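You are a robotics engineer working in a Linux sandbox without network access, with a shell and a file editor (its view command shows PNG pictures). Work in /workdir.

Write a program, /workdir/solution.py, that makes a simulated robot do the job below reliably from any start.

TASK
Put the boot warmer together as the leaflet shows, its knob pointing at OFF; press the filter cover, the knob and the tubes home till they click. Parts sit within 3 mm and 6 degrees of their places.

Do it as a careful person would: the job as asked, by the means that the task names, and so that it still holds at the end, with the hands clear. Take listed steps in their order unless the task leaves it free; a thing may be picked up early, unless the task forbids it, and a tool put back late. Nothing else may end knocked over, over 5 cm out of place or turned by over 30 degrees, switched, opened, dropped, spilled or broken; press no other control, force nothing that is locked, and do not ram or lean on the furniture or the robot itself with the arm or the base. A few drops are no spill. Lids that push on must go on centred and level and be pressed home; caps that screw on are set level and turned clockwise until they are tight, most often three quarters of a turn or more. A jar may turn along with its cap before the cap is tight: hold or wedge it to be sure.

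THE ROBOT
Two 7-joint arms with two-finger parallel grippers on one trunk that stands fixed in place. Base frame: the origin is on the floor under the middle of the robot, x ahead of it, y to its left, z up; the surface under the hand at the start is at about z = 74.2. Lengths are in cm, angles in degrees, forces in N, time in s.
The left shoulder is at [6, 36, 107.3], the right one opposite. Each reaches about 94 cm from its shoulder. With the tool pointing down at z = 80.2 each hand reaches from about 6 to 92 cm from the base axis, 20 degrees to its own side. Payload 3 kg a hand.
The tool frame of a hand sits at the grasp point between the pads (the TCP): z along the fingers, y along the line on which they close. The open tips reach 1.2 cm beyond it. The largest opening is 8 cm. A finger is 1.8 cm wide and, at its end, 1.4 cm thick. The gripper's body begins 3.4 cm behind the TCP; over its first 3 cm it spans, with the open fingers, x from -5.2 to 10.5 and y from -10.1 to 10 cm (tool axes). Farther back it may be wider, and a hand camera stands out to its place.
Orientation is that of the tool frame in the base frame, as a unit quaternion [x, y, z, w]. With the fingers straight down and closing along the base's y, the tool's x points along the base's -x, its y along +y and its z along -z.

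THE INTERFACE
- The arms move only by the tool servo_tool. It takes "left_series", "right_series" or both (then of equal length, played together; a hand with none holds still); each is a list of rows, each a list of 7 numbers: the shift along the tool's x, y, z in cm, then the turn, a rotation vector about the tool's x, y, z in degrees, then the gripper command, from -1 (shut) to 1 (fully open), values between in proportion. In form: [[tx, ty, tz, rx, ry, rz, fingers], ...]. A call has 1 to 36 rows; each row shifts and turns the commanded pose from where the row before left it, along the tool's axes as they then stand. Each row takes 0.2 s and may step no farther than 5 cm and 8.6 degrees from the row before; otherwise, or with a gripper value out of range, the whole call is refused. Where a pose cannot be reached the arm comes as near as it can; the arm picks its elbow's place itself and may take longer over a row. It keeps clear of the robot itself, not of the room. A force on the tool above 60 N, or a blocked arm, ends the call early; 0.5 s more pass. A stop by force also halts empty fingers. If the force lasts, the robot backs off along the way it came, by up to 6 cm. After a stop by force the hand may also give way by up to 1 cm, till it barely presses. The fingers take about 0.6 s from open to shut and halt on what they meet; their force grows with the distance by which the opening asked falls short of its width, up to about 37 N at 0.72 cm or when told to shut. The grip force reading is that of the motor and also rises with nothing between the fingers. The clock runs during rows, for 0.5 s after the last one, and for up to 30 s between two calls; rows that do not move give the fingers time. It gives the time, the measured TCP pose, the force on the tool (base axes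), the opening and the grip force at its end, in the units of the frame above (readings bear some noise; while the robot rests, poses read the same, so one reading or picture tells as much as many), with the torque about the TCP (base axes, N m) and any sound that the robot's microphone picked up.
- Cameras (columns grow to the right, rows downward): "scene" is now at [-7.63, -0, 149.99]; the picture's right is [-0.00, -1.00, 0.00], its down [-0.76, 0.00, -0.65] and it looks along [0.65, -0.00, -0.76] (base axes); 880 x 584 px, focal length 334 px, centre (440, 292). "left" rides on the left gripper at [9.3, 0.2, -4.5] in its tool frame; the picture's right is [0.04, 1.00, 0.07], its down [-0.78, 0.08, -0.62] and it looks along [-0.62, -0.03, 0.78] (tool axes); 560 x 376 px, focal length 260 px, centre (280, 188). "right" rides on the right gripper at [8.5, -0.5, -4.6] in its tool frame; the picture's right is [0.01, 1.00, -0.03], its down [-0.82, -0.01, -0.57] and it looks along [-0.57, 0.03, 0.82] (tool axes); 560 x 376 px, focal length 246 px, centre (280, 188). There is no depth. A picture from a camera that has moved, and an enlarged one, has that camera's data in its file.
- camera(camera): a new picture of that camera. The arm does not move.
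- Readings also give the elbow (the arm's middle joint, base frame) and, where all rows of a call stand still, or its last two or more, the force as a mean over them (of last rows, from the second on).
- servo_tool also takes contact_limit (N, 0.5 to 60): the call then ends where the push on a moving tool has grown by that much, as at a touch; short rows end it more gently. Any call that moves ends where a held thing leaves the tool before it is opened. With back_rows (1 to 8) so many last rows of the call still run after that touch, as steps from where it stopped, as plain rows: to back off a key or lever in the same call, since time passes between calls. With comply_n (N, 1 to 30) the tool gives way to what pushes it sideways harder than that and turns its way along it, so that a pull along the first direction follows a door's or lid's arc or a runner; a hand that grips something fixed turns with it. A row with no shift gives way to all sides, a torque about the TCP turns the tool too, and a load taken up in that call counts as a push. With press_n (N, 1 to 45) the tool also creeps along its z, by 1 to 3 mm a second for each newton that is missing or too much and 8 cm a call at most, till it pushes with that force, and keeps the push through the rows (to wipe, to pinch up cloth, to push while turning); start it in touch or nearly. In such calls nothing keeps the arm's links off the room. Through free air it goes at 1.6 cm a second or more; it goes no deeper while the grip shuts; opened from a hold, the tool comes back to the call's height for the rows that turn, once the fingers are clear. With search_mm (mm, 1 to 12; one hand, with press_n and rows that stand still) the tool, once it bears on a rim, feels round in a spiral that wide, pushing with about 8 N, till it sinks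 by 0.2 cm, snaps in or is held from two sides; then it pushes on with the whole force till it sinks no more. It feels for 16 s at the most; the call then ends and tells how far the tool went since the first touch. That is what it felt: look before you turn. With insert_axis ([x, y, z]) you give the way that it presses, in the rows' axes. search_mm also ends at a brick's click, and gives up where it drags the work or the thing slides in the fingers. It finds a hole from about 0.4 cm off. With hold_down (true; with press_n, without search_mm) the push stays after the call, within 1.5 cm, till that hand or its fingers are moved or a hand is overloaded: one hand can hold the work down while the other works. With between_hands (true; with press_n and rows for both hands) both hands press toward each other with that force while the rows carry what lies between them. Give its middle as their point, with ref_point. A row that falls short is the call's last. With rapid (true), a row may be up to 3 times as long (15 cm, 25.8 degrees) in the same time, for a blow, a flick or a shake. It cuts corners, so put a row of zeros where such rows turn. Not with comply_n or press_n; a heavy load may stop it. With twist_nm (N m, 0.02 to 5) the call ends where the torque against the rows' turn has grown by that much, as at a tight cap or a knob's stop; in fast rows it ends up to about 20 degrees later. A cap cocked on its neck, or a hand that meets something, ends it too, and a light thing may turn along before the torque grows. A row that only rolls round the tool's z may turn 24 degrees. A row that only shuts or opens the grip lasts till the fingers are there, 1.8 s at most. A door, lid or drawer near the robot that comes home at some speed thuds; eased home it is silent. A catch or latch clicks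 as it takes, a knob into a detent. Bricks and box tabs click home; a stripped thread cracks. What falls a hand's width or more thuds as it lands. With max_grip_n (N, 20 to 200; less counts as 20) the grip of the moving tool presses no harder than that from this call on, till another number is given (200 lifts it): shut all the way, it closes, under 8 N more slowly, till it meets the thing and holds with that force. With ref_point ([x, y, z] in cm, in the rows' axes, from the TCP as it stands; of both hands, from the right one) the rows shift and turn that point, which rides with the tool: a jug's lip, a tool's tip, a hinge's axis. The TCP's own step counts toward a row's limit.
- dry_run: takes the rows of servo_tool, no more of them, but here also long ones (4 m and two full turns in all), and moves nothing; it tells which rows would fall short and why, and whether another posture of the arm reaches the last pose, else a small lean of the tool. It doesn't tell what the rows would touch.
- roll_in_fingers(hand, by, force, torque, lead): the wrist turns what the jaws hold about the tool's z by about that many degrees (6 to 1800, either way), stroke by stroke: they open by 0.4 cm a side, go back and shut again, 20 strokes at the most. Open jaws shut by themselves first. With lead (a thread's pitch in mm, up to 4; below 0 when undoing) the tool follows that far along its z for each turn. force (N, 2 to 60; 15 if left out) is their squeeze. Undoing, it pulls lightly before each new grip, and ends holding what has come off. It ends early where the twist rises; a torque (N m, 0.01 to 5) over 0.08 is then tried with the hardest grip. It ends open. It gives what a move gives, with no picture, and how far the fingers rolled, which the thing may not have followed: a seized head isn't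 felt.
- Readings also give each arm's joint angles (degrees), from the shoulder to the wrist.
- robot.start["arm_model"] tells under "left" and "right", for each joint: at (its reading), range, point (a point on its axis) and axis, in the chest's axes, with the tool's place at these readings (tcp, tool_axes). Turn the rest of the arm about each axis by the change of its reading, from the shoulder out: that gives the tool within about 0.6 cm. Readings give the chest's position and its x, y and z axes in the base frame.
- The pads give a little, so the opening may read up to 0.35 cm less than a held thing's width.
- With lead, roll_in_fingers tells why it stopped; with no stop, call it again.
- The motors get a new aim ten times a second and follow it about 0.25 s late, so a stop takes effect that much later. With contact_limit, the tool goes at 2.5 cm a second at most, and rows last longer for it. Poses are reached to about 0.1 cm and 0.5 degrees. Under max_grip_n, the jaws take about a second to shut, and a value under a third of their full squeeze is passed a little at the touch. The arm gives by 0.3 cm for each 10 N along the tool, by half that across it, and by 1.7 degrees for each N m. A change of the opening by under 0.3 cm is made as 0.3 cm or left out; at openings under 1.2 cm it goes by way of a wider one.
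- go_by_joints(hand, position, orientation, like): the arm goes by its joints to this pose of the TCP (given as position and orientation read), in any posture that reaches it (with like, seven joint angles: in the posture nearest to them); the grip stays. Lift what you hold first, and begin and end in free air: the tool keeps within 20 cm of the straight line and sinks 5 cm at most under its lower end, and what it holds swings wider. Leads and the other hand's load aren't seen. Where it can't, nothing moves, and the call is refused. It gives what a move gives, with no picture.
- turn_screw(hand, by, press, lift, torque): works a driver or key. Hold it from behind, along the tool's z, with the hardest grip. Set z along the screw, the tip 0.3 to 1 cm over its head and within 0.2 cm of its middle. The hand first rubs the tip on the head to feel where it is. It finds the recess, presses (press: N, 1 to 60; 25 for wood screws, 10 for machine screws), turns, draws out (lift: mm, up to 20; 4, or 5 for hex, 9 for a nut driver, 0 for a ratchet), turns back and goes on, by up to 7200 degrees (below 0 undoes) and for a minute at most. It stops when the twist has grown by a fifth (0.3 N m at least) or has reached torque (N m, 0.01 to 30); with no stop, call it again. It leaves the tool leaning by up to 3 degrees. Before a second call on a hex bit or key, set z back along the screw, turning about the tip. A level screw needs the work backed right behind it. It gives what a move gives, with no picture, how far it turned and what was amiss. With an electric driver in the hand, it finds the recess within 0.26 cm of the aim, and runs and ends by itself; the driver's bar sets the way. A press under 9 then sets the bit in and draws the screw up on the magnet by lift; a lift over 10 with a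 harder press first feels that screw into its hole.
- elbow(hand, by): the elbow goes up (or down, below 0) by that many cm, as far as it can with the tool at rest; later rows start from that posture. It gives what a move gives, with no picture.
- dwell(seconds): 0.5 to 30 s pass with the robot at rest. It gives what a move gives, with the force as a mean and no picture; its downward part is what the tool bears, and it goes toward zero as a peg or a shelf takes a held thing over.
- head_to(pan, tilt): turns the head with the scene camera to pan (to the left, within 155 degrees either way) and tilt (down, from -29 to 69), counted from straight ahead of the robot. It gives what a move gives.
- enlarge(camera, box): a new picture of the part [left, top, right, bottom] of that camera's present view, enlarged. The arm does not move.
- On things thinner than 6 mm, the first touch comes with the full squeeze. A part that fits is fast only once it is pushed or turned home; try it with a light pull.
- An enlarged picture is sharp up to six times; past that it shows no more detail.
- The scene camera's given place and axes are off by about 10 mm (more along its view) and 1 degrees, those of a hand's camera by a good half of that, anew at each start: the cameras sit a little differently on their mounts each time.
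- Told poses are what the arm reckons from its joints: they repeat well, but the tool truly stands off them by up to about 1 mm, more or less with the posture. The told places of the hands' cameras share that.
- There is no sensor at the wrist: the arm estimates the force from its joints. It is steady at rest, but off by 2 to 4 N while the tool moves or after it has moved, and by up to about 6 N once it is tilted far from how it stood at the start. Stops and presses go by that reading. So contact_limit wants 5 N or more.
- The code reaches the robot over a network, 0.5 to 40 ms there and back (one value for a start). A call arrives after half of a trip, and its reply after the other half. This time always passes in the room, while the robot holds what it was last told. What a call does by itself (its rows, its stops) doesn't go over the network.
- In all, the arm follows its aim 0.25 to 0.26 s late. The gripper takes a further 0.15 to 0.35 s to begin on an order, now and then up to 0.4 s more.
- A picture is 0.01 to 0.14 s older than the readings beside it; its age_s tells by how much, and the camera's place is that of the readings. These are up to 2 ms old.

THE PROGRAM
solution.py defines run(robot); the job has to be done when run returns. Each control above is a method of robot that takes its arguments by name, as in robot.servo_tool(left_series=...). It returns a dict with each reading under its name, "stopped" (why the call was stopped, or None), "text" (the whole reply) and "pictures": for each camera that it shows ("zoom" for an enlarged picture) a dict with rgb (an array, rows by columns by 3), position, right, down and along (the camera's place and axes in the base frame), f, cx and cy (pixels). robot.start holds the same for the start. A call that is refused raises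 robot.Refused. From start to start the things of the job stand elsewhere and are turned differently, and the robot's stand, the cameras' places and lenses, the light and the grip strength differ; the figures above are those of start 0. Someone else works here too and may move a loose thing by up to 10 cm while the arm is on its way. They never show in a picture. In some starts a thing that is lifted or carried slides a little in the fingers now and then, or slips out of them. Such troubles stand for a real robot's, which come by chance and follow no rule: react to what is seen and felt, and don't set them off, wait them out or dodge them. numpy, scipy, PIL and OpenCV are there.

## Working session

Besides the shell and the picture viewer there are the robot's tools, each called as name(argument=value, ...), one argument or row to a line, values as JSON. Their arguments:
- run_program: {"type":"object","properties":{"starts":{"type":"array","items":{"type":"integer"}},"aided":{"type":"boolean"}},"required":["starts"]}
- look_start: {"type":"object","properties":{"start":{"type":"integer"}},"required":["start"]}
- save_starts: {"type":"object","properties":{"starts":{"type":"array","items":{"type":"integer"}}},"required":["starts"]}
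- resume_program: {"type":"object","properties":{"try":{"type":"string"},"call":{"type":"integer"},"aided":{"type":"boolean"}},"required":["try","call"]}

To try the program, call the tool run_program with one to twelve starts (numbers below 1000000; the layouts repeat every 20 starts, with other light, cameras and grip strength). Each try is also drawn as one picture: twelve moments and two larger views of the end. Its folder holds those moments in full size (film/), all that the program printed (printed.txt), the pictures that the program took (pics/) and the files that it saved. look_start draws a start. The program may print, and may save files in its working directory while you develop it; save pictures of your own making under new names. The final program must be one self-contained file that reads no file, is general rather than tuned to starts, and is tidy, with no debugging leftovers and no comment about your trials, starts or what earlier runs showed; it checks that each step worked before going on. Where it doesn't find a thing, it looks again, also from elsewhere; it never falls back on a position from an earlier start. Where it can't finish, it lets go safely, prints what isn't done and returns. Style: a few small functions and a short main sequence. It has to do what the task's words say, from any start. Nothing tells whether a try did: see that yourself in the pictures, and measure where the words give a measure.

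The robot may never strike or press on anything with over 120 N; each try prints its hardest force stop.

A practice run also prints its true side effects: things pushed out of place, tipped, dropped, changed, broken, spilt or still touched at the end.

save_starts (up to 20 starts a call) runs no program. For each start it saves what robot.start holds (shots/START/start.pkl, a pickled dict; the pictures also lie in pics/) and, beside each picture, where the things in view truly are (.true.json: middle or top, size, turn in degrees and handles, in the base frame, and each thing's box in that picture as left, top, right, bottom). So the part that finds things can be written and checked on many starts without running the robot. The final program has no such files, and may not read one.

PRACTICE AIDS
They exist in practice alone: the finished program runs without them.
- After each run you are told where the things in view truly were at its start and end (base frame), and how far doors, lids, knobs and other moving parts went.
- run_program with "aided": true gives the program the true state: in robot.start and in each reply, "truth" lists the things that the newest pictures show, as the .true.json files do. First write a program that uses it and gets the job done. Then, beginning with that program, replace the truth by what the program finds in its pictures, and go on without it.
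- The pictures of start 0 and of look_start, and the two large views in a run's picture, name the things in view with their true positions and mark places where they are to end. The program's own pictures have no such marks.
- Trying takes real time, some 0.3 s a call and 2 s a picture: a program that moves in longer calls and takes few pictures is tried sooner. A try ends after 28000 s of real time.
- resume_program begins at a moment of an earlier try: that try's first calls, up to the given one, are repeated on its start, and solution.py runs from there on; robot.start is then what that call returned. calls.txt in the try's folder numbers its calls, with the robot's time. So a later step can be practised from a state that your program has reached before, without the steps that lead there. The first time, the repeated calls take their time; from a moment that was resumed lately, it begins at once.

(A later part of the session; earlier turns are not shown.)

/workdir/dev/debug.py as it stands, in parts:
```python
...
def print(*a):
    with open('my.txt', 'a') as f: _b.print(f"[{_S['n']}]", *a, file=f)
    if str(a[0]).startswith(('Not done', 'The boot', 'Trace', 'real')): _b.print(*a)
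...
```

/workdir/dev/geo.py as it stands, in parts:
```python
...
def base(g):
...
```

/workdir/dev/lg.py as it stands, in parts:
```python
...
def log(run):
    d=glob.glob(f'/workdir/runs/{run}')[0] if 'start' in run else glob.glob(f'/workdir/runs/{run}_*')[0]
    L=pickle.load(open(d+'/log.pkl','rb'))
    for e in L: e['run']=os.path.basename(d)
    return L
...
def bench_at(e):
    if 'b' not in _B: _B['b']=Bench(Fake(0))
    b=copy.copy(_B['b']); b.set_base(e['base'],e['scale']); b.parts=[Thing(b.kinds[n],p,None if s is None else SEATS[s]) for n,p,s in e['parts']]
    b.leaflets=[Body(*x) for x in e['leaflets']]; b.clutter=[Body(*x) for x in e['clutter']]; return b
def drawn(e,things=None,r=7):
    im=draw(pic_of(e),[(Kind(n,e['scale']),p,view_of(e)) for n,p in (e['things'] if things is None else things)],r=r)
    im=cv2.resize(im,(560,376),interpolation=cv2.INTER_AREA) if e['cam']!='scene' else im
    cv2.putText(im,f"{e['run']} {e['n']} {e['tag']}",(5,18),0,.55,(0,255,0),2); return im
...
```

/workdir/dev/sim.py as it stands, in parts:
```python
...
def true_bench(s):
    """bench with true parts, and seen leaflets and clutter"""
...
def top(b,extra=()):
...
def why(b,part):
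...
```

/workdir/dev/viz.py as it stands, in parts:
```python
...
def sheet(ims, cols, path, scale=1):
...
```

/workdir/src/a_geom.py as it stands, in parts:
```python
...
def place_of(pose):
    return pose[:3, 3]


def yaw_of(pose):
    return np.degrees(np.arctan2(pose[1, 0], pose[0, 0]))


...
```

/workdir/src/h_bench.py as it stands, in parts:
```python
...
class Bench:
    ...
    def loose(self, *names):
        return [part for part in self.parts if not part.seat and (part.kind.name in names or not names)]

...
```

```bash
cd /workdir && cat src/k_act.py src/l_way.py src/m_main.py
```

```text
# ---------------------------------------------------------------- handling parts

SLID, SWUNG, ARCHED = (0.2, 0.2, 0.1, 0.1, 0.2, 0.2), (0.5, 0.2, 0.5, 0.5, 3, 0.5), (0.03, 0.15, 0.5, 5, 1, 2)
IN_PLACE = (0.5, 0.5, 0.03, 0.1, 0.1, 2)


def look_closely(bench, arm, part):
    """Measure the part from right above it, and tell the shift from where it was thought to be."""
    kind, before = part.kind, part.pose
    view = bench.unhidden(arm.camera.look(part.body.grown(2.5).corners), before, part)
    spot = np.r_[place_of(before)[:2], part.corners[:, 2].min()]
    spread = ON_TABLE if bench.is_on_table(part) else ADRIFT
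    others = likeliest(kind, guesses(kind, RESTS[kind.name] + ODD_RESTS[kind.name], view, spot, 4), 4)
    found = [settled(kind, pose, view, spread) for pose in [before] + others]
    score, pose = best_of((score - 0.1 * (abs(tilt_of(pose) - tilt_of(before)) > 45), pose) for score, pose in found)
    score, pose = found[0] if found[0][0] > score - 0.03 else (score, nearest_alike(kind, pose, before))
    if score < LIKELY:
        bench.parts.remove(part)
        bench.refuted.append(part)
        raise Trouble(f"the {kind.name} is not where it was seen")
    part.pose = pose
    if norm(part.corners - apply(before, kind.corners)).max() > 1.2:
        raise Trouble(f"the {kind.name} lies otherwise than it was seen")
    return pose @ inverse(before)


def squared(kind, hold):
    """The hold once the shutting fingers have centred the part and squared it to their pads."""
    across = hold[1, :3]
    face = unit(across * [1, 1, 0]) if kind.round and abs(across[2]) < 0.7 else across.round()
    return shift(y=-hold[1, 3]) @ hold @ turn(*np.degrees(np.cross(face, across)))


def clasp(arm, part, width):
    arm.grip(0, max_grip_n=200 if part.kind.name in CLICKING else 20)
    if abs(arm.width - width) > 0.8:
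        raise Trouble(f"the fingers missed the {part.kind.name}")
    arm.load, arm.hold = part, squared(part.kind, inverse(arm.pose) @ part.pose)


def pinch(arm, felt, width):
    """Lift the felt a little in a pinch so light that it only arches, and see that it hangs level."""
    arm.grip(width + 0.2, max_grip_n=200)
    arm.grip(width - 0.125)
    expected = squared(felt.kind, inverse(arm.pose) @ raised(felt.pose, 0.4))
    arm.load, arm.hold = felt, expected
    arm.follow([raised(arm.pose, 1)], step=0.4)
    measure_hold(arm, arm.camera.look(felt.body.grown(2).corners))
    if distance(arm.hold, expected) > 0.65 or norm(turn_between(arm.hold, expected)) > 7:
        raise Trouble("the felt does not hang level in the fingers")


def pick(bench, plan):
    arm, part = plan.pick.arm, plan.part
    go_to(bench, plan.pick, HOVER, opening=plan.width + SLACK)
    tool = look_closely(bench, arm, part) @ plan.pick.tool
    try:
        arm.move(raised(tool, HOVER - 1))
        if arm.feel(tool, step=0.5, force=8) and not arm.is_at(tool, 0.3):
            raise Trouble(f"the hand met something over the {part.kind.name}")
        (pinch if part.buckles else clasp)(arm, part, plan.width)
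        bench.parts.remove(part)
    except Trouble:
        arm.load = None
        arm.grip(max(plan.width + SLACK, arm.width + RELEASE))
        raise
    finally:
        arm.move(raised(tool, HOVER))


def measure_hold(arm, view):
    """Find how the part sits in the fingers; it may have slid or swung."""
    kind, view = arm.load.kind, view.at(inverse(arm.pose) @ view.pose)
    slips = [shift(x, 0, z) for x in (-0.8, 0, 0.8) for z in (-0.6, 0, 0.8)] + [turn(y=angle) for angle in (-20, -10, 10, 20)]
    found = [settled(kind, slip @ arm.hold, view, ARCHED if arm.load.buckles else SWUNG) for slip in slips]
    found = [(score - 0.04 - 0.02 * distance(hold, arm.hold), hold) for score, hold in found]
    score, hold = best_of(found + [settled(kind, arm.hold, view, ARCHED if arm.load.buckles else SLID)])
    if score < LIKELY:
        raise Trouble(f"the {kind.name} cannot be made out in the fingers")
    arm.hold = hold


def seat_in_view(bench, arm, seat, view, hiding):
    """The seat's pose as the hand's view shows it past these bodies, or else as the scene camera does."""
    carrier = bench.carrier(seat)
    if share_shown(carrier.kind, carrier.pose, view) < 0.3:
        (middles,), radii = arm_spheres(arm.kinematics, arm.joints[None], hand_spheres(arm.width))
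        view = bench.scene.look(carrier.body.grown(2).corners).past(map(ball, middles, radii))
    view, found = view.past(hiding), []
    if share_shown(carrier.kind, carrier.pose, view) < 0.2:
        return bench.seat_pose(seat)
    for rough in (np.eye(4), followed([carrier], view, 1.5)):
        if carrier is bench.base:
            found.append(bench.base_motion(view, rough, IN_PLACE))
        else:
            score, pose = settled(carrier.kind, rough @ carrier.pose, view, IN_PLACE)
            found.append((score, pose @ inverse(carrier.pose)))
    score, motion = best_of(found)
    if score < 0.45:
        raise Trouble("the base is not where it was seen")
    return motion @ bench.seat_pose(seat)


def nearest_alike(kind, goal, pose):
    """Of the poses in which the part sits as in the goal, the one that is turned least from this pose."""
    return min(goal @ kind.symmetries(), key=lambda alike: norm(turn_between(pose, alike)))


def aim(bench, arm, seat, target):
    """From over the seat, measure the part and the seat in one picture. The tool's pose for letting go."""
    kind = arm.load.kind
    for _ in range(3):
        held = Thing(kind, arm.pose @ arm.hold)
        view = arm.camera.look(np.vstack([held.body.grown(1).corners, ball(place_of(bench.on_base(seat.spot, seat.rim)), 4)]))
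        measure_hold(arm, view)
        held.pose = arm.pose @ arm.hold
        goal = raised(seat_in_view(bench, arm, seat, view, [held.corners]), bench.slide(seat))
        tool = nearest_alike(kind, goal, held.pose) @ inverse(arm.hold)
        if arm.is_at(raised(tool, target.hover), 0.7):
            break
        arm.move(raised(tool, target.hover))
    return tool


def lower_into(bench, arm, seat, tool):
    """Feel the part down into its seat, searching round if it comes to stand on the rim."""
    depth = bench.depth(seat)
    arm.move(raised(tool, depth + 1.3))
    touched = arm.feel(raised(tool, -0.1), step=0.25)
    if touched and arm.pose[2, 3] - tool[2, 3] > depth - 0.35 and seat.name != "felt":
        arm.press(10, search_mm=4)
        if arm.pose[2, 3] - tool[2, 3] > depth - 0.2:
            raise Trouble(f"the {seat.name} does not go in")
    if seat.name in CLICKING:
        arm.press(20, comply_n=7)


def press_home(bench, arm, seat):
    """Press on the part's top with the fingertips, harder and harder, till it clicks."""
    clicks, opening = bench.link.clicks, CLICKING[seat.name]
    top = raised(bench.seat_pose(seat), bench.kinds[seat.name].middle[2] + FINGERTIPS)
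    tools = [top @ pointing_down(yaw, pitch) for yaw in range(0, 360, 15) for pitch in (-20, 0, 20)]
    station = cheapest(stations(arm, bench.obstacles(), tools, opening))
    if not station:
        return
    standing = Thing(bench.kinds[seat.name], raised(bench.seat_pose(seat), 0.5))
    go_to(bench, station, 3.5, opening, bench.obstacles() + [standing.body])
    if arm.feel(raised(station.tool, -0.5)):
        for force in (30, 45):
            if bench.link.clicks == clicks:
                arm.press(force, comply_n=7)
        if bench.link.clicks == clicks:
            arm.move(raised(station.tool, 1.5))
            arm.feel(raised(station.tool, -2.5), step=0.12, force=50)
    arm.move(raised(station.tool, HOVER))


def inspect(bench, arm, part, seat, clicked):
    """Look whether the part sits in its seat, and note it as fitted or as loose."""
    kind, placed = part.kind, Thing(part.kind, bench.seat_pose(seat))
    arm.grip(OPEN)
    view = arm.camera.look(placed.body.grown(3).corners)
    goal = seat_in_view(bench, arm, seat, view, [placed.corners] * (seat.name != "cup"))
    view = view.past([bench.carrier(seat).corners] * (seat.name == "cup"))
    score, part.pose = best_of(settled(kind, raised(goal, height), view, ADRIFT) for height in (0, 0.7))
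    miss = place_of(part.pose) - place_of(goal)
    skew = norm(turn_between(goal, part.pose)[:3 if len(kind.symmetries()) < 5 else 2])
    sits = score > LIKELY and norm(miss[:2]) < 0.3 and abs(miss[2]) < 0.4 and skew < 5
    if sits or clicked:
        part.seat, part.pose = seat, placed.pose
    if part.seat or score > LIKELY:
        bench.parts.append(part)
    if not part.seat:
        raise Trouble(f"the {seat.name} does not sit right")
    if not sits:
        bench.doubts.append(f"the {seat.name} clicked, but does not look as if it sat right")
    if seat.name in CLICKING and not clicked:
        bench.doubts.append(f"the {seat.name} sits in its place, but was not heard to click")


def carry(bench, arm, target):
    """Bring the held part over the target."""
    station = placings(arm, [arm.hold], arm.width, target)[0]
    if not station:
        raise Trouble(f"the {arm.load.kind.name} cannot be brought to its place as it is held")
    go_to(bench, station, target.hover)
    return station


def fit(bench, arm, seat):
    """Put the held part into this seat."""
    part, target, clicks = arm.load, seat_target(bench, seat), bench.link.clicks
    carry(bench, arm, target)
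    tool = aim(bench, arm, seat, target)
    try:
        lower_into(bench, arm, seat, tool)
    except Trouble:
        if arm.load:
            arm.move(raised(tool, target.hover))
            raise
    if arm.load:
        arm.let_go()
    arm.move(raised(arm.pose, target.hover))
    if seat.name in CLICKING and bench.link.clicks == clicks:
        press_home(bench, arm, seat)
    inspect(bench, arm, part, seat, seat.name in CLICKING and bench.link.clicks > clicks)


def set_down(bench, arm, target):
    part, tool = arm.load, carry(bench, arm, target).tool
    arm.feel(raised(tool, -0.3), step=0.4)
    part.pose = arm.pose @ arm.hold
    part.pose = part.kind.resting(part.pose, np.r_[place_of(part.pose)[:2], bench.centre[2]])
    arm.let_go()
    bench.parts.append(part)
    arm.move(raised(tool, target.hover))


def push(bench, plan):
    arm = plan.start.arm
    go_to(bench, plan.start, HOVER, plan.opening)
    blocked = arm.feel(plan.start.tool, step=0.5, force=8) or arm.feel(shift(*plan.way) @ plan.start.tool, force=10)
    arm.move(raised(arm.pose, HOVER))
    bench.parts.remove(plan.part)
    if blocked:
        raise Trouble(f"the hand met something as it pushed the {plan.part.kind.name}")


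# ---------------------------------------------------------------- making way

NEAR = 25
Push = namedtuple("Push", "cost part opening start way")


def fitting(bench, parts, seats):
    """The best transfer of one of these parts to one of these seats, or None."""
    targets = [seat_target(bench, seat) for seat in seats]
    return cheapest(plan for part in parts if (plan := transfer(bench, part, targets)))


def fits_in_its_turn(bench, part):
    """Whether the part can be brought to its seat from where it lies, once the parts before it are fitted."""
    seats = [seat for seat in bench.open_seats() if seat.name == part.kind.name]
    earlier = set(SEATS[:SEATS.index(seats[-1]) + 1])
    if len(seats) > 1 and part.upright:
        return any(picks(bench.supposing(filled=earlier), part))
    return all(fitting(bench.supposing(filled=earlier - {seat}), [part], [seat]) for seat in seats)


def free_spots(bench, part, count=8):
    """The most open places of the table."""
    spots = np.array([spot for spot in square(bench.centre, WORK_RADIUS, 2) if bench.has_footing(spot)])
    room = least_gaps(bench.clutter + bench.bodies(part), spots + UP) - 0.05 * norm(spots - bench.centre)
    for _ in range(count):
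        if room.max() > 2:
            yield spots[room.argmax()]
            room[norm(spots - spots[room.argmax()]) < 8] = 0


def resting_places(bench, part):
    """The part as it could be set down elsewhere."""
    kind = part.kind
    for spot, (rest, period) in itertools.product(free_spots(bench, part), RESTS[kind.name]):
        for yaw in range(0, 360 if kind.name == "knob" else max(period, 1), 45):
            moved = Thing(kind, kind.resting(turn(z=yaw) @ rest, spot))
            if least_gaps(bench.clutter + bench.bodies(part), moved.corners).min() > 1.5:
                yield moved


def removal(bench, part, wanted):
    """A transfer of the part to a spot from which it can be fitted, out of the wanted part's way, or None."""
    for moved in resting_places(bench, part) if any(picks(bench, part)) else []:
        out_of_the_way = part is wanted or distance(moved.pose, wanted.pose) > NEAR
        plan = out_of_the_way and transfer(bench, part, [table_target(bench.supposing(part), moved)])
        if plan and fits_in_its_turn(bench.supposing(part, moved), moved):
            return plan
    return None


def pushes(bench, part):
    """The ways to push a part along or across its length with the fingertips."""
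    heading, others = heading_of(part), bench.clutter + bench.bodies(part)
    along, across, _ = axes = turn(z=heading)[:3, :3].T
    half_length, half_width, half_height = (part.kind.half_extent(axis @ part.pose[:3, :3]) for axis in axes)
    opening = float(np.clip(half_length - 1.5, 1.3, OPEN))
    reaches = (along, half_length + opening / 2 + 2.8, [0]), (across, half_width + 1.4, [-opening / 2, 0, opening / 2])
    for sign, (axis, reach, offsets) in itertools.product((1, -1), reaches):
        tools = [shift(*place_of(part.pose) - sign * axis * reach + offset * along + level * UP) @ pointing_down(heading + yaw, pitch)
                 for offset in offsets for level in (0.8, half_height + 0.2) for yaw in (90, 270) for pitch in range(-24, 25, 6)]
        starts = [workable(stations(arm, bench.obstacles(), tools, opening)) for arm in bench.arms]
        for way in sign * axis * np.array([[3], [4.5], [7], [11], [16], [21]]):
            swept = part.corners[::5] + subdivided([0 * way, way], step=2)[1:, None]
            if least_gaps(others, swept).min() < 0.3 or not bench.has_footing(place_of(part.pose) + way):
                break
            starts = [workable(stations(found[0].arm, bench.obstacles(part), [start.tool for start in found], opening,
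                                        (way, way + HOVER * UP))) for found in starts if found]
            if start := cheapest(itertools.chain(*starts)):
                yield Push(start.cost + norm(way) / 3, part, opening, start, way)


def after_push(bench, plan):
    """The bench and the part as they would be after this push."""
    moved = Thing(plan.part.kind, shift(*plan.way - 0.6 * unit(plan.way)) @ plan.part.pose)
    return bench.supposing(plan.part, moved), moved


def freeing_push(bench, part):
    """The first of one or two pushes after which the part can be taken, or None."""
    firsts = workable(pushes(bench, part)) if np.ptp(part.corners[:, 2]) < 5 else []
    singles = ((plan, after_push(bench, plan)) for plan in firsts)
    pairs = ((plan, after_push(state[0], then)) for plan in firsts for state in [after_push(bench, plan)]
             for then in pushes(*state) if abs(unit(then.way) @ unit(plan.way)) < 0.5)
    return next((plan for plan, state in itertools.chain(singles, pairs) if any(picks(*state))), None)


def remedies(bench, wanted):
    """Plans, or None for each that cannot be made, that bring this part nearer to being taken: the best first."""
    near = sorted((part for part in bench.loose() if 0 < distance(part.pose, wanted.pose) < NEAR),
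                  key=lambda part: distance(part.pose, wanted.pose))
    yield removal(bench, wanted, wanted)
    yield from (removal(bench, part, wanted) for part in near if any(picks(bench.supposing(part), wanted)))
    yield freeing_push(bench, wanted)
    yield from (removal(bench, part, wanted) for part in near)


def make_way(bench, parts):
    """Move one thing so that one of these parts can be brought to its seat."""
    plan = next((plan for part in parts for plan in remedies(bench, part) if plan), None)
    if not plan:
        raise Trouble(f"no way was found to take the {parts[0].kind.name}")
    if isinstance(plan, Push):
        push(bench, plan)
    else:
        pick(bench, plan)
        set_down(bench, plan.pick.arm, plan.target)


# ---------------------------------------------------------------- the job

ATTEMPTS = 8


def next_move(bench, foresee):
    """Fit the next part of the leaflet, or do one thing that this needs first."""
    name = bench.open_seats()[0].name
    seats = [seat for seat in bench.open_seats() if seat.name == name]
    if not bench.loose(name):
        return look_from_above(bench, name)
    if foresee and name == "tube" and len(seats) == 2:
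        if shut_in := [part for part in bench.loose() if not fits_in_its_turn(bench, part)]:
            return make_way(bench, shut_in)
    plan = fitting(bench, bench.loose(name), seats)
    if not plan:
        return make_way(bench, bench.loose(name))
    pick(bench, plan)
    return fit(bench, plan.pick.arm, plan.target.seat)


def empty_hands(bench):
    """Set down whatever a hand still holds: where it lay, or else on a free spot of the table."""
    for arm in bench.arms:
        if part := arm.load:
            places = [part] * bench.is_on_table(part) + list(resting_places(bench, part))
            targets = (table_target(bench, place) for place in places)
            if target := next((target for target in targets if placings(arm, [arm.hold], arm.width, target)[0]), None):
                set_down(bench, arm, target)


def fit_next(bench):
    """Tell whether one more part could be fitted."""
    fitted = len(bench.fitted)
    for round_ in range(ATTEMPTS):
        attempt(next_move, bench, round_ < ATTEMPTS - 4)
        attempt(empty_hands, bench)
        attempt(look_round, bench)
        if len(bench.fitted) > fitted:
            return True
    return False


def run(robot):
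    bench = Bench(robot)
    if not any(attempt(get_bearings, bench) for _ in range(3)):
        print("Not done: the base could not be located, so nothing was fitted.")
        return
    while bench.open_seats() and fit_next(bench):
        pass
    faults = bench.doubts + [f"a {seat.name} is not fitted" for seat in bench.open_seats()]
    print(f"Not done: {'; '.join(faults)}." if faults else "The boot warmer is put together.")
```

```bash
cd /workdir && cat dev/debug.py dev/lg.py dev/sim.py dev/ed.py dev/sum.sh build.sh dev/par.sh; ls runs | tail; ls /tmp/*.pkl | head -50; df -h /workdir | tail -1
```

```text
# ================= practice logging (not part of the final program)
import pickle as _pk, time as _time, traceback as _tb
np.set_printoptions(precision=2, suppress=True, linewidth=200)
_N = {'boot warmer base': 'base', 'felt filter': 'felt', 'filter cover': 'cover', 'timer knob': 'knob', 'air tube': 'tube', 'drip cup': 'cup', 'nozzle': 'nozzle'}
_S = dict(n=0, truth=[], pic=None, log=[], bench=None, depth=0, calls=[])
import builtins as _b
def print(*a):
    with open('my.txt', 'a') as f: _b.print(f"[{_S['n']}]", *a, file=f)
    if str(a[0]).startswith(('Not done', 'The boot', 'Trace', 'real')): _b.print(*a)
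_p = print
_call = Link.call
def _logged(self, control, **kw):
    _S['n'] += 1
    r = _call(self, control, **kw)
    if r.get('pictures'):
        _S['pic'] = list(r['pictures'].values())[0]; _S['truth'] = r.get('truth', [])
    hand = kw.get('hand') or ('left' if 'left_series' in kw else 'right')
    opts = {k: v for k, v in kw.items() if k in ('contact_limit', 'press_n', 'search_mm')}
    heard = re.findall('heard:.*', r['text'])
    odd = [l[:110] for l in r['text'].split('\n') if not re.match(r'(time_s|left_|right_|chest|head pan|heard|stops so far|stopped|\w+ joints allow)', l) and control in ('servo_tool', 'go_by_joints') and l.strip()]
    line = f"{control} {hand[0]} {opts} {(r.get('stopped') or '').split(';')[0][-60:]} {heard} pos {r.get(hand + '_position')} F {r.get(hand + '_ft_force')} w {r.get(hand + '_grip_width')}"
    _S['calls'].append(f"[{_S['n']}] t={r.get('time_s')} " + (line + ' | '.join(odd) if 'camera' not in kw else control + ' ' + kw['camera']))
    if (r.get('stopped') and 'as was asked' not in r['stopped']) or heard or control == 'go_by_joints' or 'search_mm' in opts: _p('!', line)
    return r
Link.call = _logged
def _true(name, pose):
    c = [t for t in _S['truth'] if _N.get(t['name']) == name and 'centre' in t]
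    return min(c, key=lambda t: norm(np.array(t['centre']) - place_of(pose))) if c else None
def _err(name, pose):
    t = _true(name, pose)
    if not t: return ''
    per = {'felt': 180, 'cover': 180, 'knob': 360, 'base': 360}.get(name)
    return f"err {place_of(pose) - t['centre']} tilt {tilt_of(pose):.1f}/{t['tilt']}" + (f" yaw {wrap(yaw_of(pose) - t['yaw'], per):.1f}" if per else '')
def _snap(tag, camera, things, **more):
    b = _S['bench']
    pic = dict(_S['pic']); pic['rgb'] = cv2.imencode('.png', pic['rgb'])[1]
    _S['log'].append(dict(n=_S['n'], tag=tag, pic=pic, cam=camera.name, cor=camera.correction, tone=camera.table_tone, truth=_S['truth'], things=things, scale=b.base.kind.scale,
                          base=b.base.pose, parts=[(p.kind.name, p.pose, p.seat and SEATS.index(p.seat)) for p in b.parts], leaflets=[tuple(x) for x in b.leaflets], clutter=[tuple(x) for x in b.clutter],
                          tool=camera.arm and camera.arm.pose, width=camera.arm and camera.arm.width, **more))
def _wrap(name, before=None, after=None):
    f = globals()[name]
    def g(*a, **k):
        memo = before(*a, **k) if before else None
        _S['scores'] = []; r = None
        try:
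            r = f(*a, **k); return r
        finally:
            if after:
                try: after(r, memo, *a, **k)
                except Exception: _tb.print_exc()
    globals()[name] = g
_settled = settled
def settled(*a, **k):
    r = _settled(*a, **k); _S.setdefault('scores', []).append(r[0]); return r
_sc = lambda: f"s{max(_S['scores'], default=0):.2f}"
def _a(r, m, b, views, h=None): _S['bench'] = b; _p('calibrate', h, f'scale {b.base.kind.scale:.3f}', place_of(b.base.pose), _err('base', b.base.pose), [(round(sum(t['size'][:2]) / 32, 3), t['foot_top_z']) for t in _S['truth'] if _N.get(t['name']) == 'base'], f'table {b.centre[2]:.2f}')
_wrap('calibrate', after=_a)
def _a(r, m, b):
    bad = [f"{p.kind.name} {_err(p.kind.name, p.pose)}" for p in b.parts + [b.base] if (t := _true(p.kind.name, p.pose)) and norm(place_of(p.pose) - t['centre']) > (.28 if p.seat or p is b.base else .7)]
    miss = [n for n in b.kinds if b.missing(n)]
    if bad or miss or not b.fitted: _p('look_round missing', miss, 'bad', bad, 'clutter', len(b.clutter))
    _snap('round', b.scene, [(p.kind.name, p.pose) for p in b.parts + [b.base]])
_wrap('look_round', after=_a)
def _a(r, m, b, view, c, rad):
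    if rad < WORK_RADIUS:
        _p('above', [n for n in b.kinds if b.missing(n)]); _snap('above', min(b.arms, key=lambda a: distance(a.pose, view.pose)).camera, [(p.kind.name, p.pose) for p in b.parts], centre=c, radius=rad)
_wrap('add_parts', after=_a)
_wrap('pick', lambda b, plan: _p('PICK', plan.part.kind.name, plan.pick.arm.hand, f'cost {plan.cost:.1f} lean {180 - tilt_of(plan.pick.tool):.0f}', place_of(plan.part.pose), 'to seat' if plan.target.seat else 'AWAY'))
_wrap('push', lambda b, plan: _p('PUSH', plan.part.kind.name, plan.way))
def _a(r, m, b, arm, part): _p(' close', _sc(), 'moved', place_of(part.pose) - place_of(m), _err(part.kind.name, part.pose)); _snap('close', arm.camera, [(part.kind.name, part.pose)], before=m)
_wrap('look_closely', lambda b, arm, part: part.pose, _a)
def _a(r, m, arm, view):
    _p(' hold', _sc(), f'w {arm.width}', 'slid', place_of(arm.hold) - place_of(m), m[:3, :3] @ turn_between(m, arm.hold), _err(arm.load.kind.name, arm.pose @ arm.hold)); _snap('hold', arm.camera, [(arm.load.kind.name, arm.pose @ arm.hold)], before=m)
_wrap('measure_hold', lambda arm, view: arm.hold, _a)
def _a(r, m, b, arm, seat, view, hiding):
    _p(' seat', _sc(), r is not None and (place_of(r) - place_of(b.seat_pose(seat)), turn_between(b.seat_pose(seat), r)))
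_wrap('seat_in_view', after=_a)
_wrap('lower_into', after=lambda r, m, b, arm, seat, tool: _p(' lowered', place_of(arm.pose) - place_of(tool)))
def _a(r, m, b, arm, part, seat, clicked):
    _p(' inspect', _sc(), 'clicked' * clicked, bool(part.seat), _err(part.kind.name, part.pose)); _snap('inspect', arm.camera, [(part.kind.name, part.pose)], seat=SEATS.index(seat))
_wrap('inspect', after=_a)
_run = run
def run(robot):
    t0 = _time.time()
    try: _run(robot)
    except Exception: print(_tb.format_exc())
    finally:
        _pk.dump(_S['log'], open('log.pkl', 'wb')); open('mycalls.txt', 'w').write('\n'.join(_S['calls'])); print(f'real {_time.time() - t0:.0f} s, cpu {_time.process_time():.0f}')
from sim import *
np.set_printoptions(precision=2,suppress=True,linewidth=200)
def log(run):
    d=glob.glob(f'/workdir/runs/{run}')[0] if 'start' in run else glob.glob(f'/workdir/runs/{run}_*')[0]
    L=pickle.load(open(d+'/log.pkl','rb'))
    for e in L: e['run']=os.path.basename(d)
    return L
def pic_of(e): return dict(e['pic'],rgb=cv2.imdecode(e['pic']['rgb'],1))
def view_of(e):
    v=View(pic_of(e),e['cor'],e['tone'])
    return v.past(apply(e['tool'],hand_bodies(e['width']))) if e['cam']!='scene' else v
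_B={}
def bench_at(e):
    if 'b' not in _B: _B['b']=Bench(Fake(0))
    b=copy.copy(_B['b']); b.set_base(e['base'],e['scale']); b.parts=[Thing(b.kinds[n],p,None if s is None else SEATS[s]) for n,p,s in e['parts']]
    b.leaflets=[Body(*x) for x in e['leaflets']]; b.clutter=[Body(*x) for x in e['clutter']]; return b
def drawn(e,things=None,r=7):
    im=draw(pic_of(e),[(Kind(n,e['scale']),p,view_of(e)) for n,p in (e['things'] if things is None else things)],r=r)
    im=cv2.resize(im,(560,376),interpolation=cv2.INTER_AREA) if e['cam']!='scene' else im
    cv2.putText(im,f"{e['run']} {e['n']} {e['tag']}",(5,18),0,.55,(0,255,0),2); return im
if __name__=='__main__':
    ims=[]
    for a in sys.argv[1:]:
        run,ns=a.split(':'); L=log(run); ims+=[drawn(e) for n in ns.split(',') for e in L if str(e['n'])==n]
    sheet(ims,3 if ims[0].shape[1]<600 else 2,'/tmp/v.png')
from data import *
class Fake:
    class Refused(Exception): pass
    def __init__(s,n): s.start=pickle.load(open(f'/workdir/shots/{n}/start.pkl','rb'))
    def camera(s,camera): return dict(text='',pictures=s.start['pictures'])
def bench_of(s):
    L,P,scale,z,T=load(s); p,sc,cor,ts=pickle.load(open(f'/tmp/cal{s}.pkl','rb'))
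    b=Bench(Fake(s)); b.set_base(p,sc)
    pic=[e for e in L if e['name']=='wide'][0]['pic']
    return b,pic,View(pic,cor['scene'],ts),[(n,q@shift(*Kind(n,scale).middle)) for n,q in P if n!='base']
def show(b,pic,v):
    im=draw(pic,[(t.kind,t.pose,v) for t in b.parts],r=6)
    for w in b.leaflets: cv2.polylines(im,[v.project(w.corners[[0,1,3,2]]).astype(np.int32)],True,(255,0,0),2)
    for c in b.clutter:
        t=np.linspace(0,6.3,20); cv2.polylines(im,[v.project(apply(c.pose,np.c_[np.cos(t),np.sin(t),0*t]*c.half[0])).astype(np.int32)],True,(0,255,255),1)
    return im
FIX=pickle.load(open('/workdir/dev/tubefix.pkl','rb'))
def true_bench(s):
    """bench with true parts, and seen leaflets and clutter"""
    b,pic,v,tr=bench_of(s)
    L,P,scale,z,T=load(s)
    b.set_base([p for n,p in P if n=='base'][0]@shift(z=3.2*scale),scale)
    _,lf,cl=pickle.load(open(f'/tmp/w{s}.pkl','rb'))
    b.leaflets=[Body(*x) for x in lf]; b.clutter=[Body(*x) for x in cl]
    for n,q in tr:
        key=(s,round(q[0,3],1),round(q[1,3],1))
        b.parts.append(Thing(b.kinds[n],FIX[key] if n=='tube' and key in FIX else q))
    b.clutter=[c for c in b.clutter if least_gaps([p.body for p in b.parts],place_of(c.pose)[None])[0]>1]; b.note_footing()
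    return b
def top(b,extra=()):
    k=5; im=np.full((70*k,120*k,3),255,np.uint8)
    px=lambda p:(np.c_[(65-p[:,1]),(105-p[:,0])]*k).astype(np.int32)
    for x in range(40,105,10): cv2.line(im,(0,(105-x)*k),(120*k,(105-x)*k),(220,220,220)); cv2.putText(im,str(x),(0,(105-x)*k),0,.35,(0,0,0))
    for y in range(-50,65,10): cv2.line(im,((65-y)*k,0),((65-y)*k,70*k),(220,220,220)); cv2.putText(im,str(y),((65-y)*k,70*k-3),0,.35,(0,0,0))
    for c in b.clutter: cv2.circle(im,tuple(map(int,px(place_of(c.pose)[None])[0])),int(c.half[0]*k),(0,180,180))
    for w in b.leaflets: cv2.polylines(im,[px(w.corners[[0,1,3,2]])],True,(255,0,0))
    for t in [b.base]+b.parts:
        cv2.polylines(im,[cv2.convexHull(px(t.corners))],True,(0,0,0)); cv2.putText(im,t.kind.name[:2],tuple(map(int,px(place_of(t.pose)[None])[0]-[7,-3])),0,.4,(0,0,200))
    for s in SEATS[1:5]: cv2.polylines(im,[cv2.convexHull(px(apply(b.seat_pose(s),b.kinds[s.name].corners)))],True,(0,150,0))
    return im
def why(b,part):
    obs=b.obstacles(part); names=['table']+['clutter']*len(b.clutter)+['base','sock','sock']+['leaf']*len(b.leaflets)+[p.kind.name for p in b.parts if p is not part]
    rows=[]
    for width,tools in [*grasps(part,0).items(),*grasps(part,1).items()]:
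        for arm in b.arms:
            j,ok=arm.kinematics.solve(tools); m,r=arm_spheres(arm.kinematics,j,hand_spheres(width+SLACK))
            g=np.array([np.min([o.gaps(m+h*UP) for h in (0,2,4,6.5)],0)-r for o in obs])
            for k,t in enumerate(tools):
                o,sp=np.unravel_index(g[:,k].argmin(),g[:,k].shape)
                seats=[s for s in b.open_seats() if s.name==part.kind.name]
                pl=[placings(arm,[inverse(t)@part.pose],width,seat_target(b,s))[0] for s in seats] if ok[k] and g[:,k].min()>-1.5 else []
                rows.append((g[:,k].min(),ok[k],f"{arm.hand[0]} w{width} yaw{wrap(yaw_of(t)+180):.0f} p{np.degrees(np.arcsin(t[2,0])):.0f} gap{g[:,k].min():.1f} {names[o]} sph{sp} place{[p and round(p.cost) for p in pl]}",any(pl)))
    print(part.kind.name,place_of(part.pose),'reach',sum(r[1] for r in rows),'/',len(rows))
    for r in sorted([r for r in rows if r[3]],key=lambda r:-r[0])[:3]: print('   +',r[2])
    for r in sorted([r for r in rows if r[1] and not r[3]],key=lambda r:-r[0])[:2]: print('   -',r[2])
import re,glob,textwrap
def sub(old,new):
    hits=[p for p in glob.glob('/workdir/src/*.py') if old in open(p).read()]
    assert len(hits)==1 and open(hits[0]).read().count(old)==1,(hits,old[:60])
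    s=open(hits[0]).read(); open(hits[0],'w').write(s.replace(old,new))
def redef(new,name=None):
    """replace a top-level function/class, or a method if the text is indented"""
    new=new.strip('\n'); ind=re.match(' *',new).group() if new else ''
    name=name or re.search(r'(?:def|class) (\w+)',new).group(1)
    pat=r'^%s(?:def|class) %s\b.*?(?=^\n%s|\Z)'%(ind,name,'(?:    [@d]|\n)' if ind else '\n')
    hits=[(p,m) for p in glob.glob('/workdir/src/*.py') for m in re.finditer(pat,open(p).read(),re.S|re.M)]
    assert len(hits)==1,(name,len(hits))
    p,m=hits[0]; s=open(p).read()
    open(p,'w').write(s[:m.start()]+new+'\n'+s[m.end():] if new else s[:m.start()]+s[m.end()+2:])
#!/bin/bash
# short digest of runs
for d in /workdir/runs/$1*; do echo "== $(basename $d)"; python3 - $d <<'PY'
import re,sys
out=[]
for l in open(sys.argv[1]+'/my.txt'):
    l=l.rstrip(); m=re.match(r'\[(\d+)\] +(.*)',l)
    if not m: out.append('\n'+l); continue
    n,t=m.groups()
    if t.startswith('PICK'): w=t.split(); out.append(f"{n}:{w[1][:3]}{w[2][0].upper()}{w[6]}"+('>away' if 'AWAY' in t else ''))
    elif t.startswith('PUSH'): out.append(f"{n}:{t}")
    elif t.startswith('Setback'): out.append(f"\n  !{n} {t[9:110]}\n")
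    elif t.startswith('inspect'): out.append('ok' if 'True' in t else '')
    elif t.startswith('look_round') and 'missing [] bad []' not in t:
        s=re.sub(r" tilt.*?'|'| clutter.*|missing \[\] | bad \[\]","",t[11:])[:90]
        key=re.sub(r'[-\d. ]','',s)
        if key!=globals().get('last'): out.append(f"<{n} {s}>")
        last=key
    elif t.startswith('! ') and 'snap' not in t: out.append(f"({n} {t[2:].split(' pos')[0]})")
    elif t.startswith(('Not done','The boot','real','Trace')): out.append(f"{n} "+t[:120])
print(' '.join(out))
PY
done
#!/bin/bash
cd /workdir; cat src/*.py $@ > solution.py; python3 -m pyflakes solution.py 2>/dev/null | head; python3 -c "import ast;ast.parse(open('solution.py').read())"; wc -l solution.py
#!/bin/bash
# run a script on all 20 layouts on two processors
export OMP_NUM_THREADS=1 OPENBLAS_NUM_THREADS=1
cd /workdir/dev; python3 $1 0 1 2 3 4 5 6 7 8 9 > /tmp/o1.txt 2>&1 & 
cd /workdir/dev; python3 $1 10 11 12 13 14 15 16 17 18 19 > /tmp/o2.txt 2>&1; wait; cat /tmp/o1.txt /tmp/o2.txt
021_start10
021_start21
022_start10
022_start21
023_start10
023_start9
024_start10
024_start11
024_start7
024_start9
/tmp/D.pkl
/tmp/c0.pkl
/tmp/c1.pkl
/tmp/c10.pkl
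/tmp/c11.pkl
/tmp/c12.pkl
/tmp/c13.pkl
/tmp/c14.pkl
/tmp/c15.pkl
/tmp/c16.pkl
/tmp/c17.pkl
/tmp/c18.pkl
/tmp/c19.pkl
/tmp/c2.pkl
/tmp/c3.pkl
/tmp/c4.pkl
/tmp/c5.pkl
/tmp/c6.pkl
/tmp/c7.pkl
/tmp/c8.pkl
/tmp/c9.pkl
/tmp/cal0.pkl
/tmp/cal1.pkl
/tmp/cal10.pkl
/tmp/cal11.pkl
/tmp/cal12.pkl
/tmp/cal13.pkl
/tmp/cal14.pkl
/tmp/cal15.pkl
/tmp/cal16.pkl
/tmp/cal17.pkl
/tmp/cal18.pkl
/tmp/cal19.pkl
/tmp/cal2.pkl
/tmp/cal3.pkl
/tmp/cal4.pkl
/tmp/cal5.pkl
/tmp/cal6.pkl
/tmp/cal7.pkl
/tmp/cal8.pkl
/tmp/cal9.pkl
/tmp/w0.pkl
/tmp/w1.pkl
/tmp/w10.pkl
/tmp/w11.pkl
/tmp/w12.pkl
/tmp/w13.pkl
/tmp/w14.pkl
/tmp/w15.pkl
/tmp/w16.pkl
/dev/vda        252G  3.0G   79G   4% /
```

```bash
cd /workdir && cat runs/024_start7/my.txt | head -150
```

```text
[33] calibrate None scale 1.105 [67.55  0.86 77.77] err [-0.05  0.06 -0.03] tilt 0.0/0 yaw 0.5 [(1.109, [74.2, 81.3])] table 74.23
[34] look_round missing [] bad [] clutter 6
[41] calibrate 79.25 scale 1.104 [67.54  0.86 77.81] err [-0.06  0.06  0.01] tilt 0.0/0 yaw 0.5 [(1.109, [74.2, 81.3])] table 74.28
[42] look_round missing [] bad [] clutter 6
[43] look_round missing [] bad [] clutter 6
[43] PICK felt left cost 4.9 lean 30 [45.96 10.57 75.14] to seat
[46]  close s0.93 moved [ 0.01 -0.06  0.  ] err [-0.04  0.01  0.04] tilt 0.0/0 yaw -0.1
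[52]  hold s0.61 w 3.31 slid [ 0.01 -0.02 -0.18] [-1.15  0.17 -0.15] err [-0.02 -0.07  0.06] tilt 1.1/8 yaw 0.4
[55]  hold s0.47 w 3.31 slid [ 0.01 -0.02 -0.03] [-0.78  0.43  0.11] err [-0.05 -0.04  0.03] tilt 0.4/6 yaw 0.1
[55]  seat s0.71 (array([-0.03, -0.03, -0.01]), array([ 0.04, -0.  , -0.05]))
[57]  lowered [ 0.03 -0.04  0.56]
[61]  seat s0.75 (array([-0.03, -0.05, -0.03]), array([0.09, 0.02, 0.01]))
[61]  inspect s0.97  True err [-0.01  0.01  0.01] tilt 0.0/0 yaw 0.5
[64] PICK cover left cost 3.7 lean 0 [65.56 28.87 75.37] to seat
[66]  close s0.97 moved [0.06 0.03 0.  ] err [ 0.02 -0.    0.07] tilt 0.0/0 yaw 0.0
[71] ! servo_tool l {} stopped in row 8 (left hand): the held thing left the tool ['heard: thud'] pos [67.82, 20.02, 86.01] F [-0.1, -0.1, -1.1] w 1.6
[72] Setback: the cover slipped.
[74] PICK cover left cost 3.7 lean 0 [67.26 22.75 75.37] to seat
[77]  close s0.97 moved [0.09 0.02 0.  ] err [0.05 0.07 0.07] tilt 0.0/0 yaw -0.3
[83]  hold s0.91 w 6.69 slid [-0.04 -0.01  0.03] [-0.01  0.13  0.03] err [ 0.03 -0.07  0.  ] tilt 0.2/0 yaw 0.5
[83]  seat s0.78 (array([ 0.02, -0.02, -0.  ]), array([0.01, 0.02, 0.15]))
[86] ! servo_tool l {'press_n': 20}  ['heard: snap'] pos [67.66, 6.53, 80.87] F [-1.2, 0.2, 16.5] w 6.69
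[86]  lowered [ 0.05 -0.06  0.04]
[91]  seat s0.68 (array([ 0.07,  0.01, -0.02]), array([-0.02, -0.05, -0.  ]))
[91]  inspect s0.98 clicked True err [-0.01  0.01  0.04] tilt 0.0/0 yaw 0.5
[93] PICK cup left cost 15.2 lean 45 [ 67.08 -21.46  75.09] AWAY
[97]  close s0.92 moved [ 0.03 -0.02  0.  ] err [0.01 0.03 0.09] tilt 0.0/0
[109] PICK nozzle left cost 1.9 lean 15 [ 60.7  -23.08  77.74] AWAY
[113]  close s0.95 moved [-0.16 -0.29  0.  ] err [ 0.05 -0.07  0.04] tilt 0.0/0
[124] PUSH knob [1.59 2.54 0.  ]
[132] PUSH knob [2.86 0.89 0.  ]
[140] PUSH knob [1.97 2.26 0.  ]
[149] PUSH knob [2.65 1.4  0.  ]
[159] Setback: no way was found to take the knob.
[160] Setback: no way was found to take the knob.
[161] Not done: a knob is not fitted; a tube is not fitted; a tube is not fitted; a cup is not fitted; a cup is not fitted; a nozzle is not fitted; a nozzle is not fitted.
[161] real 710 s, cpu 398
```

```bash
cd /workdir/dev && cat data.py | head -40; python3 - <<'EOF'
from lg import *
L=log('024_start7')
e=[e for e in L if e['n']==93][0]
b=bench_at(e)
k=b.loose('knob')[0]
print(k.pose, yaw_of(k.pose), yaw_of(b.base.pose))
why(b,k)
cv2.imwrite('/tmp/v.png',cv2.resize(top(b),None,fx=1.6,fy=1.6))
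tb=true_bench(7); k2=tb.loose('knob')[0]; print(yaw_of(k2.pose), place_of(k2.pose), [t for t in e['truth'] if 'knob' in t['name']])
EOF
```

```text
import pickle,glob,sys,time,os
sys.path.insert(0,'/workdir/dev')
from viz import sheet
exec(''.join(open(f).read() for f in sorted(glob.glob('/workdir/src/*.py'))))
NAMES={'boot warmer base':'base','felt filter':'felt','filter cover':'cover','timer knob':'knob','air tube':'tube','drip cup':'cup','nozzle':'nozzle'}
def load(s):
    L=pickle.load(open(glob.glob(f'/workdir/runs/00[89]_start{s}/log.pkl')[0],'rb'))
    T={}
    for e in L:
        for t in e['truth']: T[(t['name'],tuple(t.get('centre',())))]=t
    T=list(T.values()); b=[t for t in T if t['name']=='boot warmer base'][0]
    scale=(b['size'][0]+b['size'][1])/32; z=b['foot_top_z'][0]; P=[]
    for t in T:
        if t['name'] in NAMES:
            Q=shift(*t['centre'][:2],z)@turn(z=t['yaw'])
            if t['tilt']==90: Q=shift(*t['centre'][:2],z+1.55*scale)@turn(z=t['yaw'])@turn(90)@shift(z=-6.5*scale)
            P.append((NAMES[t['name']],Q))
    return L,P,scale,z,T
def draw(pic,items,gain=1.3,r=10):
    im=np.clip(pic['rgb']*gain,0,255).astype(np.uint8)
    for shape,pose,view in items:
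        p=visible_edges(shape,pose,view)[0]
        for u in view.project(apply(pose,p)): cv2.circle(im,tuple(int(round(a*16)) for a in u),r,(255,255,0),-1,cv2.LINE_AA,4)
    return im
[[  0.53   0.85  -0.    75.94]
 [  0.85  -0.53  -0.   -18.49]
 [ -0.     0.    -1.    75.12]
 [  0.     0.     0.     1.  ]] 58.00245688005032 -131.47446848350913
knob [ 75.94 -18.49  75.12] reach 305 / 816
   - r w2.8 yaw103 p45 gap1.0 table sph3 place[None]
   - r w2.8 yaw118 p45 gap1.0 table sph3 place[None]
-98.0 [ 76.2  -18.6   75.05] [{'name': 'timer knob', 'centre': [76.2, -18.6, 75.1], 'size': [2.8, 2.8, 1.7], 'yaw': -98.0, 'tilt': 0, 'foot_top_z': [74.2, 75.9]}]
```

View /tmp/v.png

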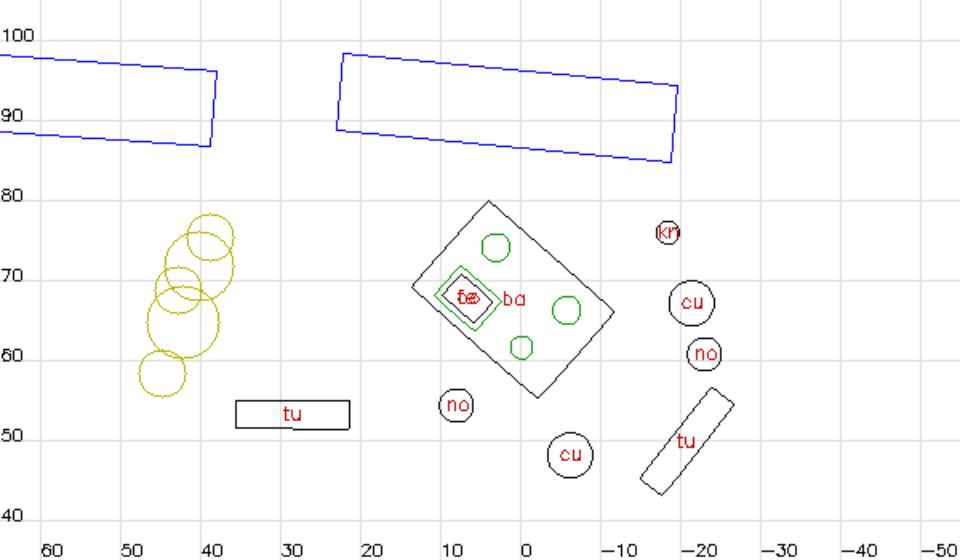

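```bash
cd /workdir/dev && grep -E "hold|Setback|PICK" ../runs/024_start10/my.txt | head -24; grep -E "hold|Setback|PICK" ../runs/024_start11/my.txt | head -30; python3 - <<'EOF'
from lg import *
ims=[]
for r in ('024_start10','024_start11','024_start9','024_start7'):
    L=[e for e in log(r) if e['tag']=='hold' and e['things'][0][0] in ('felt','knob')]
    ims+=[drawn(e) for e in L[:3]]
sheet(ims[:12],3,'/tmp/v.png')
EOF
```

```text
[46] PICK felt right cost 1.4 lean 0 [43.66 14.39 75.92] to seat
[55]  hold s0.54 w 3.71 slid [-0.81  0.07  0.31] [-0.45 -0.48  2.13] err [ 0.63  0.26 -0.48] tilt 0.6/1 yaw -2.1
[57] Setback: the felt does not hang level in the fingers.
[61] PICK felt right cost 1.3 lean 0 [43.59 14.38 75.92] to seat
[71]  hold s0.48 w 3.64 slid [-0.01  0.07  0.06] [-1.06 -1.62 -0.41] err [-0.15 -0.   -1.17] tilt 2.1/2 yaw 0.8
[74]  hold s0.33 w 3.64 slid [0. 0. 0.] [0. 0. 0.] err [-0.01 -0.16 -1.24] tilt 0.3/4 yaw 0.2
[74] Setback: the felt cannot be made out in the fingers.
[82] PICK felt right cost 1.3 lean 0 [43.43 14.46 75.94] to seat
[91]  hold s0.19 w 3.67 slid [0. 0. 0.] [0. 0. 0.] err [-0.19  0.26  0.47] tilt 0.3/72 yaw 8.3
[93] Setback: the felt cannot be made out in the fingers.
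[97] PICK nozzle left cost 0.3 lean 0 [41.93  4.83 78.79] AWAY
[110] PICK felt right cost 0.7 lean 0 [43.99 12.14 75.92] to seat
[119]  hold s0.43 w 3.67 slid [-0.8  -0.03  0.1 ] [-1.02 -1.34 -0.04] err [-0.77 -0.1  -0.33] tilt 1.6/1 yaw 0.2
[121] Setback: the felt does not hang level in the fingers.
[125] PICK felt right cost 0.7 lean 0 [44.   12.07 75.92] to seat
[135]  hold s0.35 w 3.67 slid [0. 0. 0.] [0. 0. 0.] err [ 0.02  0.06 -0.34] tilt 0.1/1 yaw 0.3
[137] Setback: the felt cannot be made out in the fingers.
[140] PICK felt right cost 0.7 lean 0 [44.74 12.41 75.92] to seat
[149]  hold s0.52 w 3.67 slid [-0.81 -0.2   0.21] [-0.11  0.22 -0.79] err [-0.81  0.07 -0.52] tilt 0.6/2 yaw 0.5
[151] Setback: the felt does not hang level in the fingers.
[155] PICK felt right cost 0.7 lean 0 [45.09 12.56 75.92] to seat
[165]  hold s0.42 w 3.67 slid [-0.78 -0.18  0.07] [-2.09 -1.26 -1.93] err [-0.9   0.12 -0.4 ] tilt 2.3/1 yaw 1.4
[167] Setback: the felt does not hang level in the fingers.
[45] PICK felt right cost 1.8 lean 0 [ 59.17 -25.45  75.31] to seat
[53]  hold s0.58 w 3.31 slid [-0.13 -0.02 -0.28] [-0.75 -9.48  0.06] err [-0.02 -0.09  0.51] tilt 9.5/0 yaw 0.4
[55] Setback: the felt does not hang level in the fingers.
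[57] PICK felt right cost 1.8 lean 0 [ 59.29 -25.48  75.31] to seat
[65]  hold s0.16 w 3.31 slid [0. 0. 0.] [0. 0. 0.] err [-0.09 -0.04  0.27] tilt 0.1/0 yaw 0.1
[67] Setback: the felt cannot be made out in the fingers.
[70] PICK felt right cost 1.8 lean 0 [ 59.18 -25.57  75.31] to seat
[78]  hold s0.64 w 3.31 slid [-0.03 -0.02 -0.02] [-1.12  1.21 -0.04] err [-0.08 -0.08  0.23] tilt 1.4/0 yaw 0.1
[81]  hold s0.07 w 3.31 slid [0. 0. 0.] [0. 0. 0.] err [-0.07 -0.07  0.21] tilt 0.1/1 yaw -0.5
[81] Setback: the felt cannot be made out in the fingers.
[88] PICK felt right cost 1.7 lean 0 [ 59.03 -25.6   75.31] to seat
[96]  hold s0.61 w 3.12 slid [-0.02  0.01 -0.23] [-1.76  1.17  0.11] err [-0.05 -0.02  0.26] tilt 1.9/3 yaw -0.2
[99]  hold s0.13 w 3.12 slid [0. 0. 0.] [0. 0. 0.] err [-0.13 -0.03  0.23] tilt 0.2/2 yaw -0.6
[99] Setback: the felt cannot be made out in the fingers.
```

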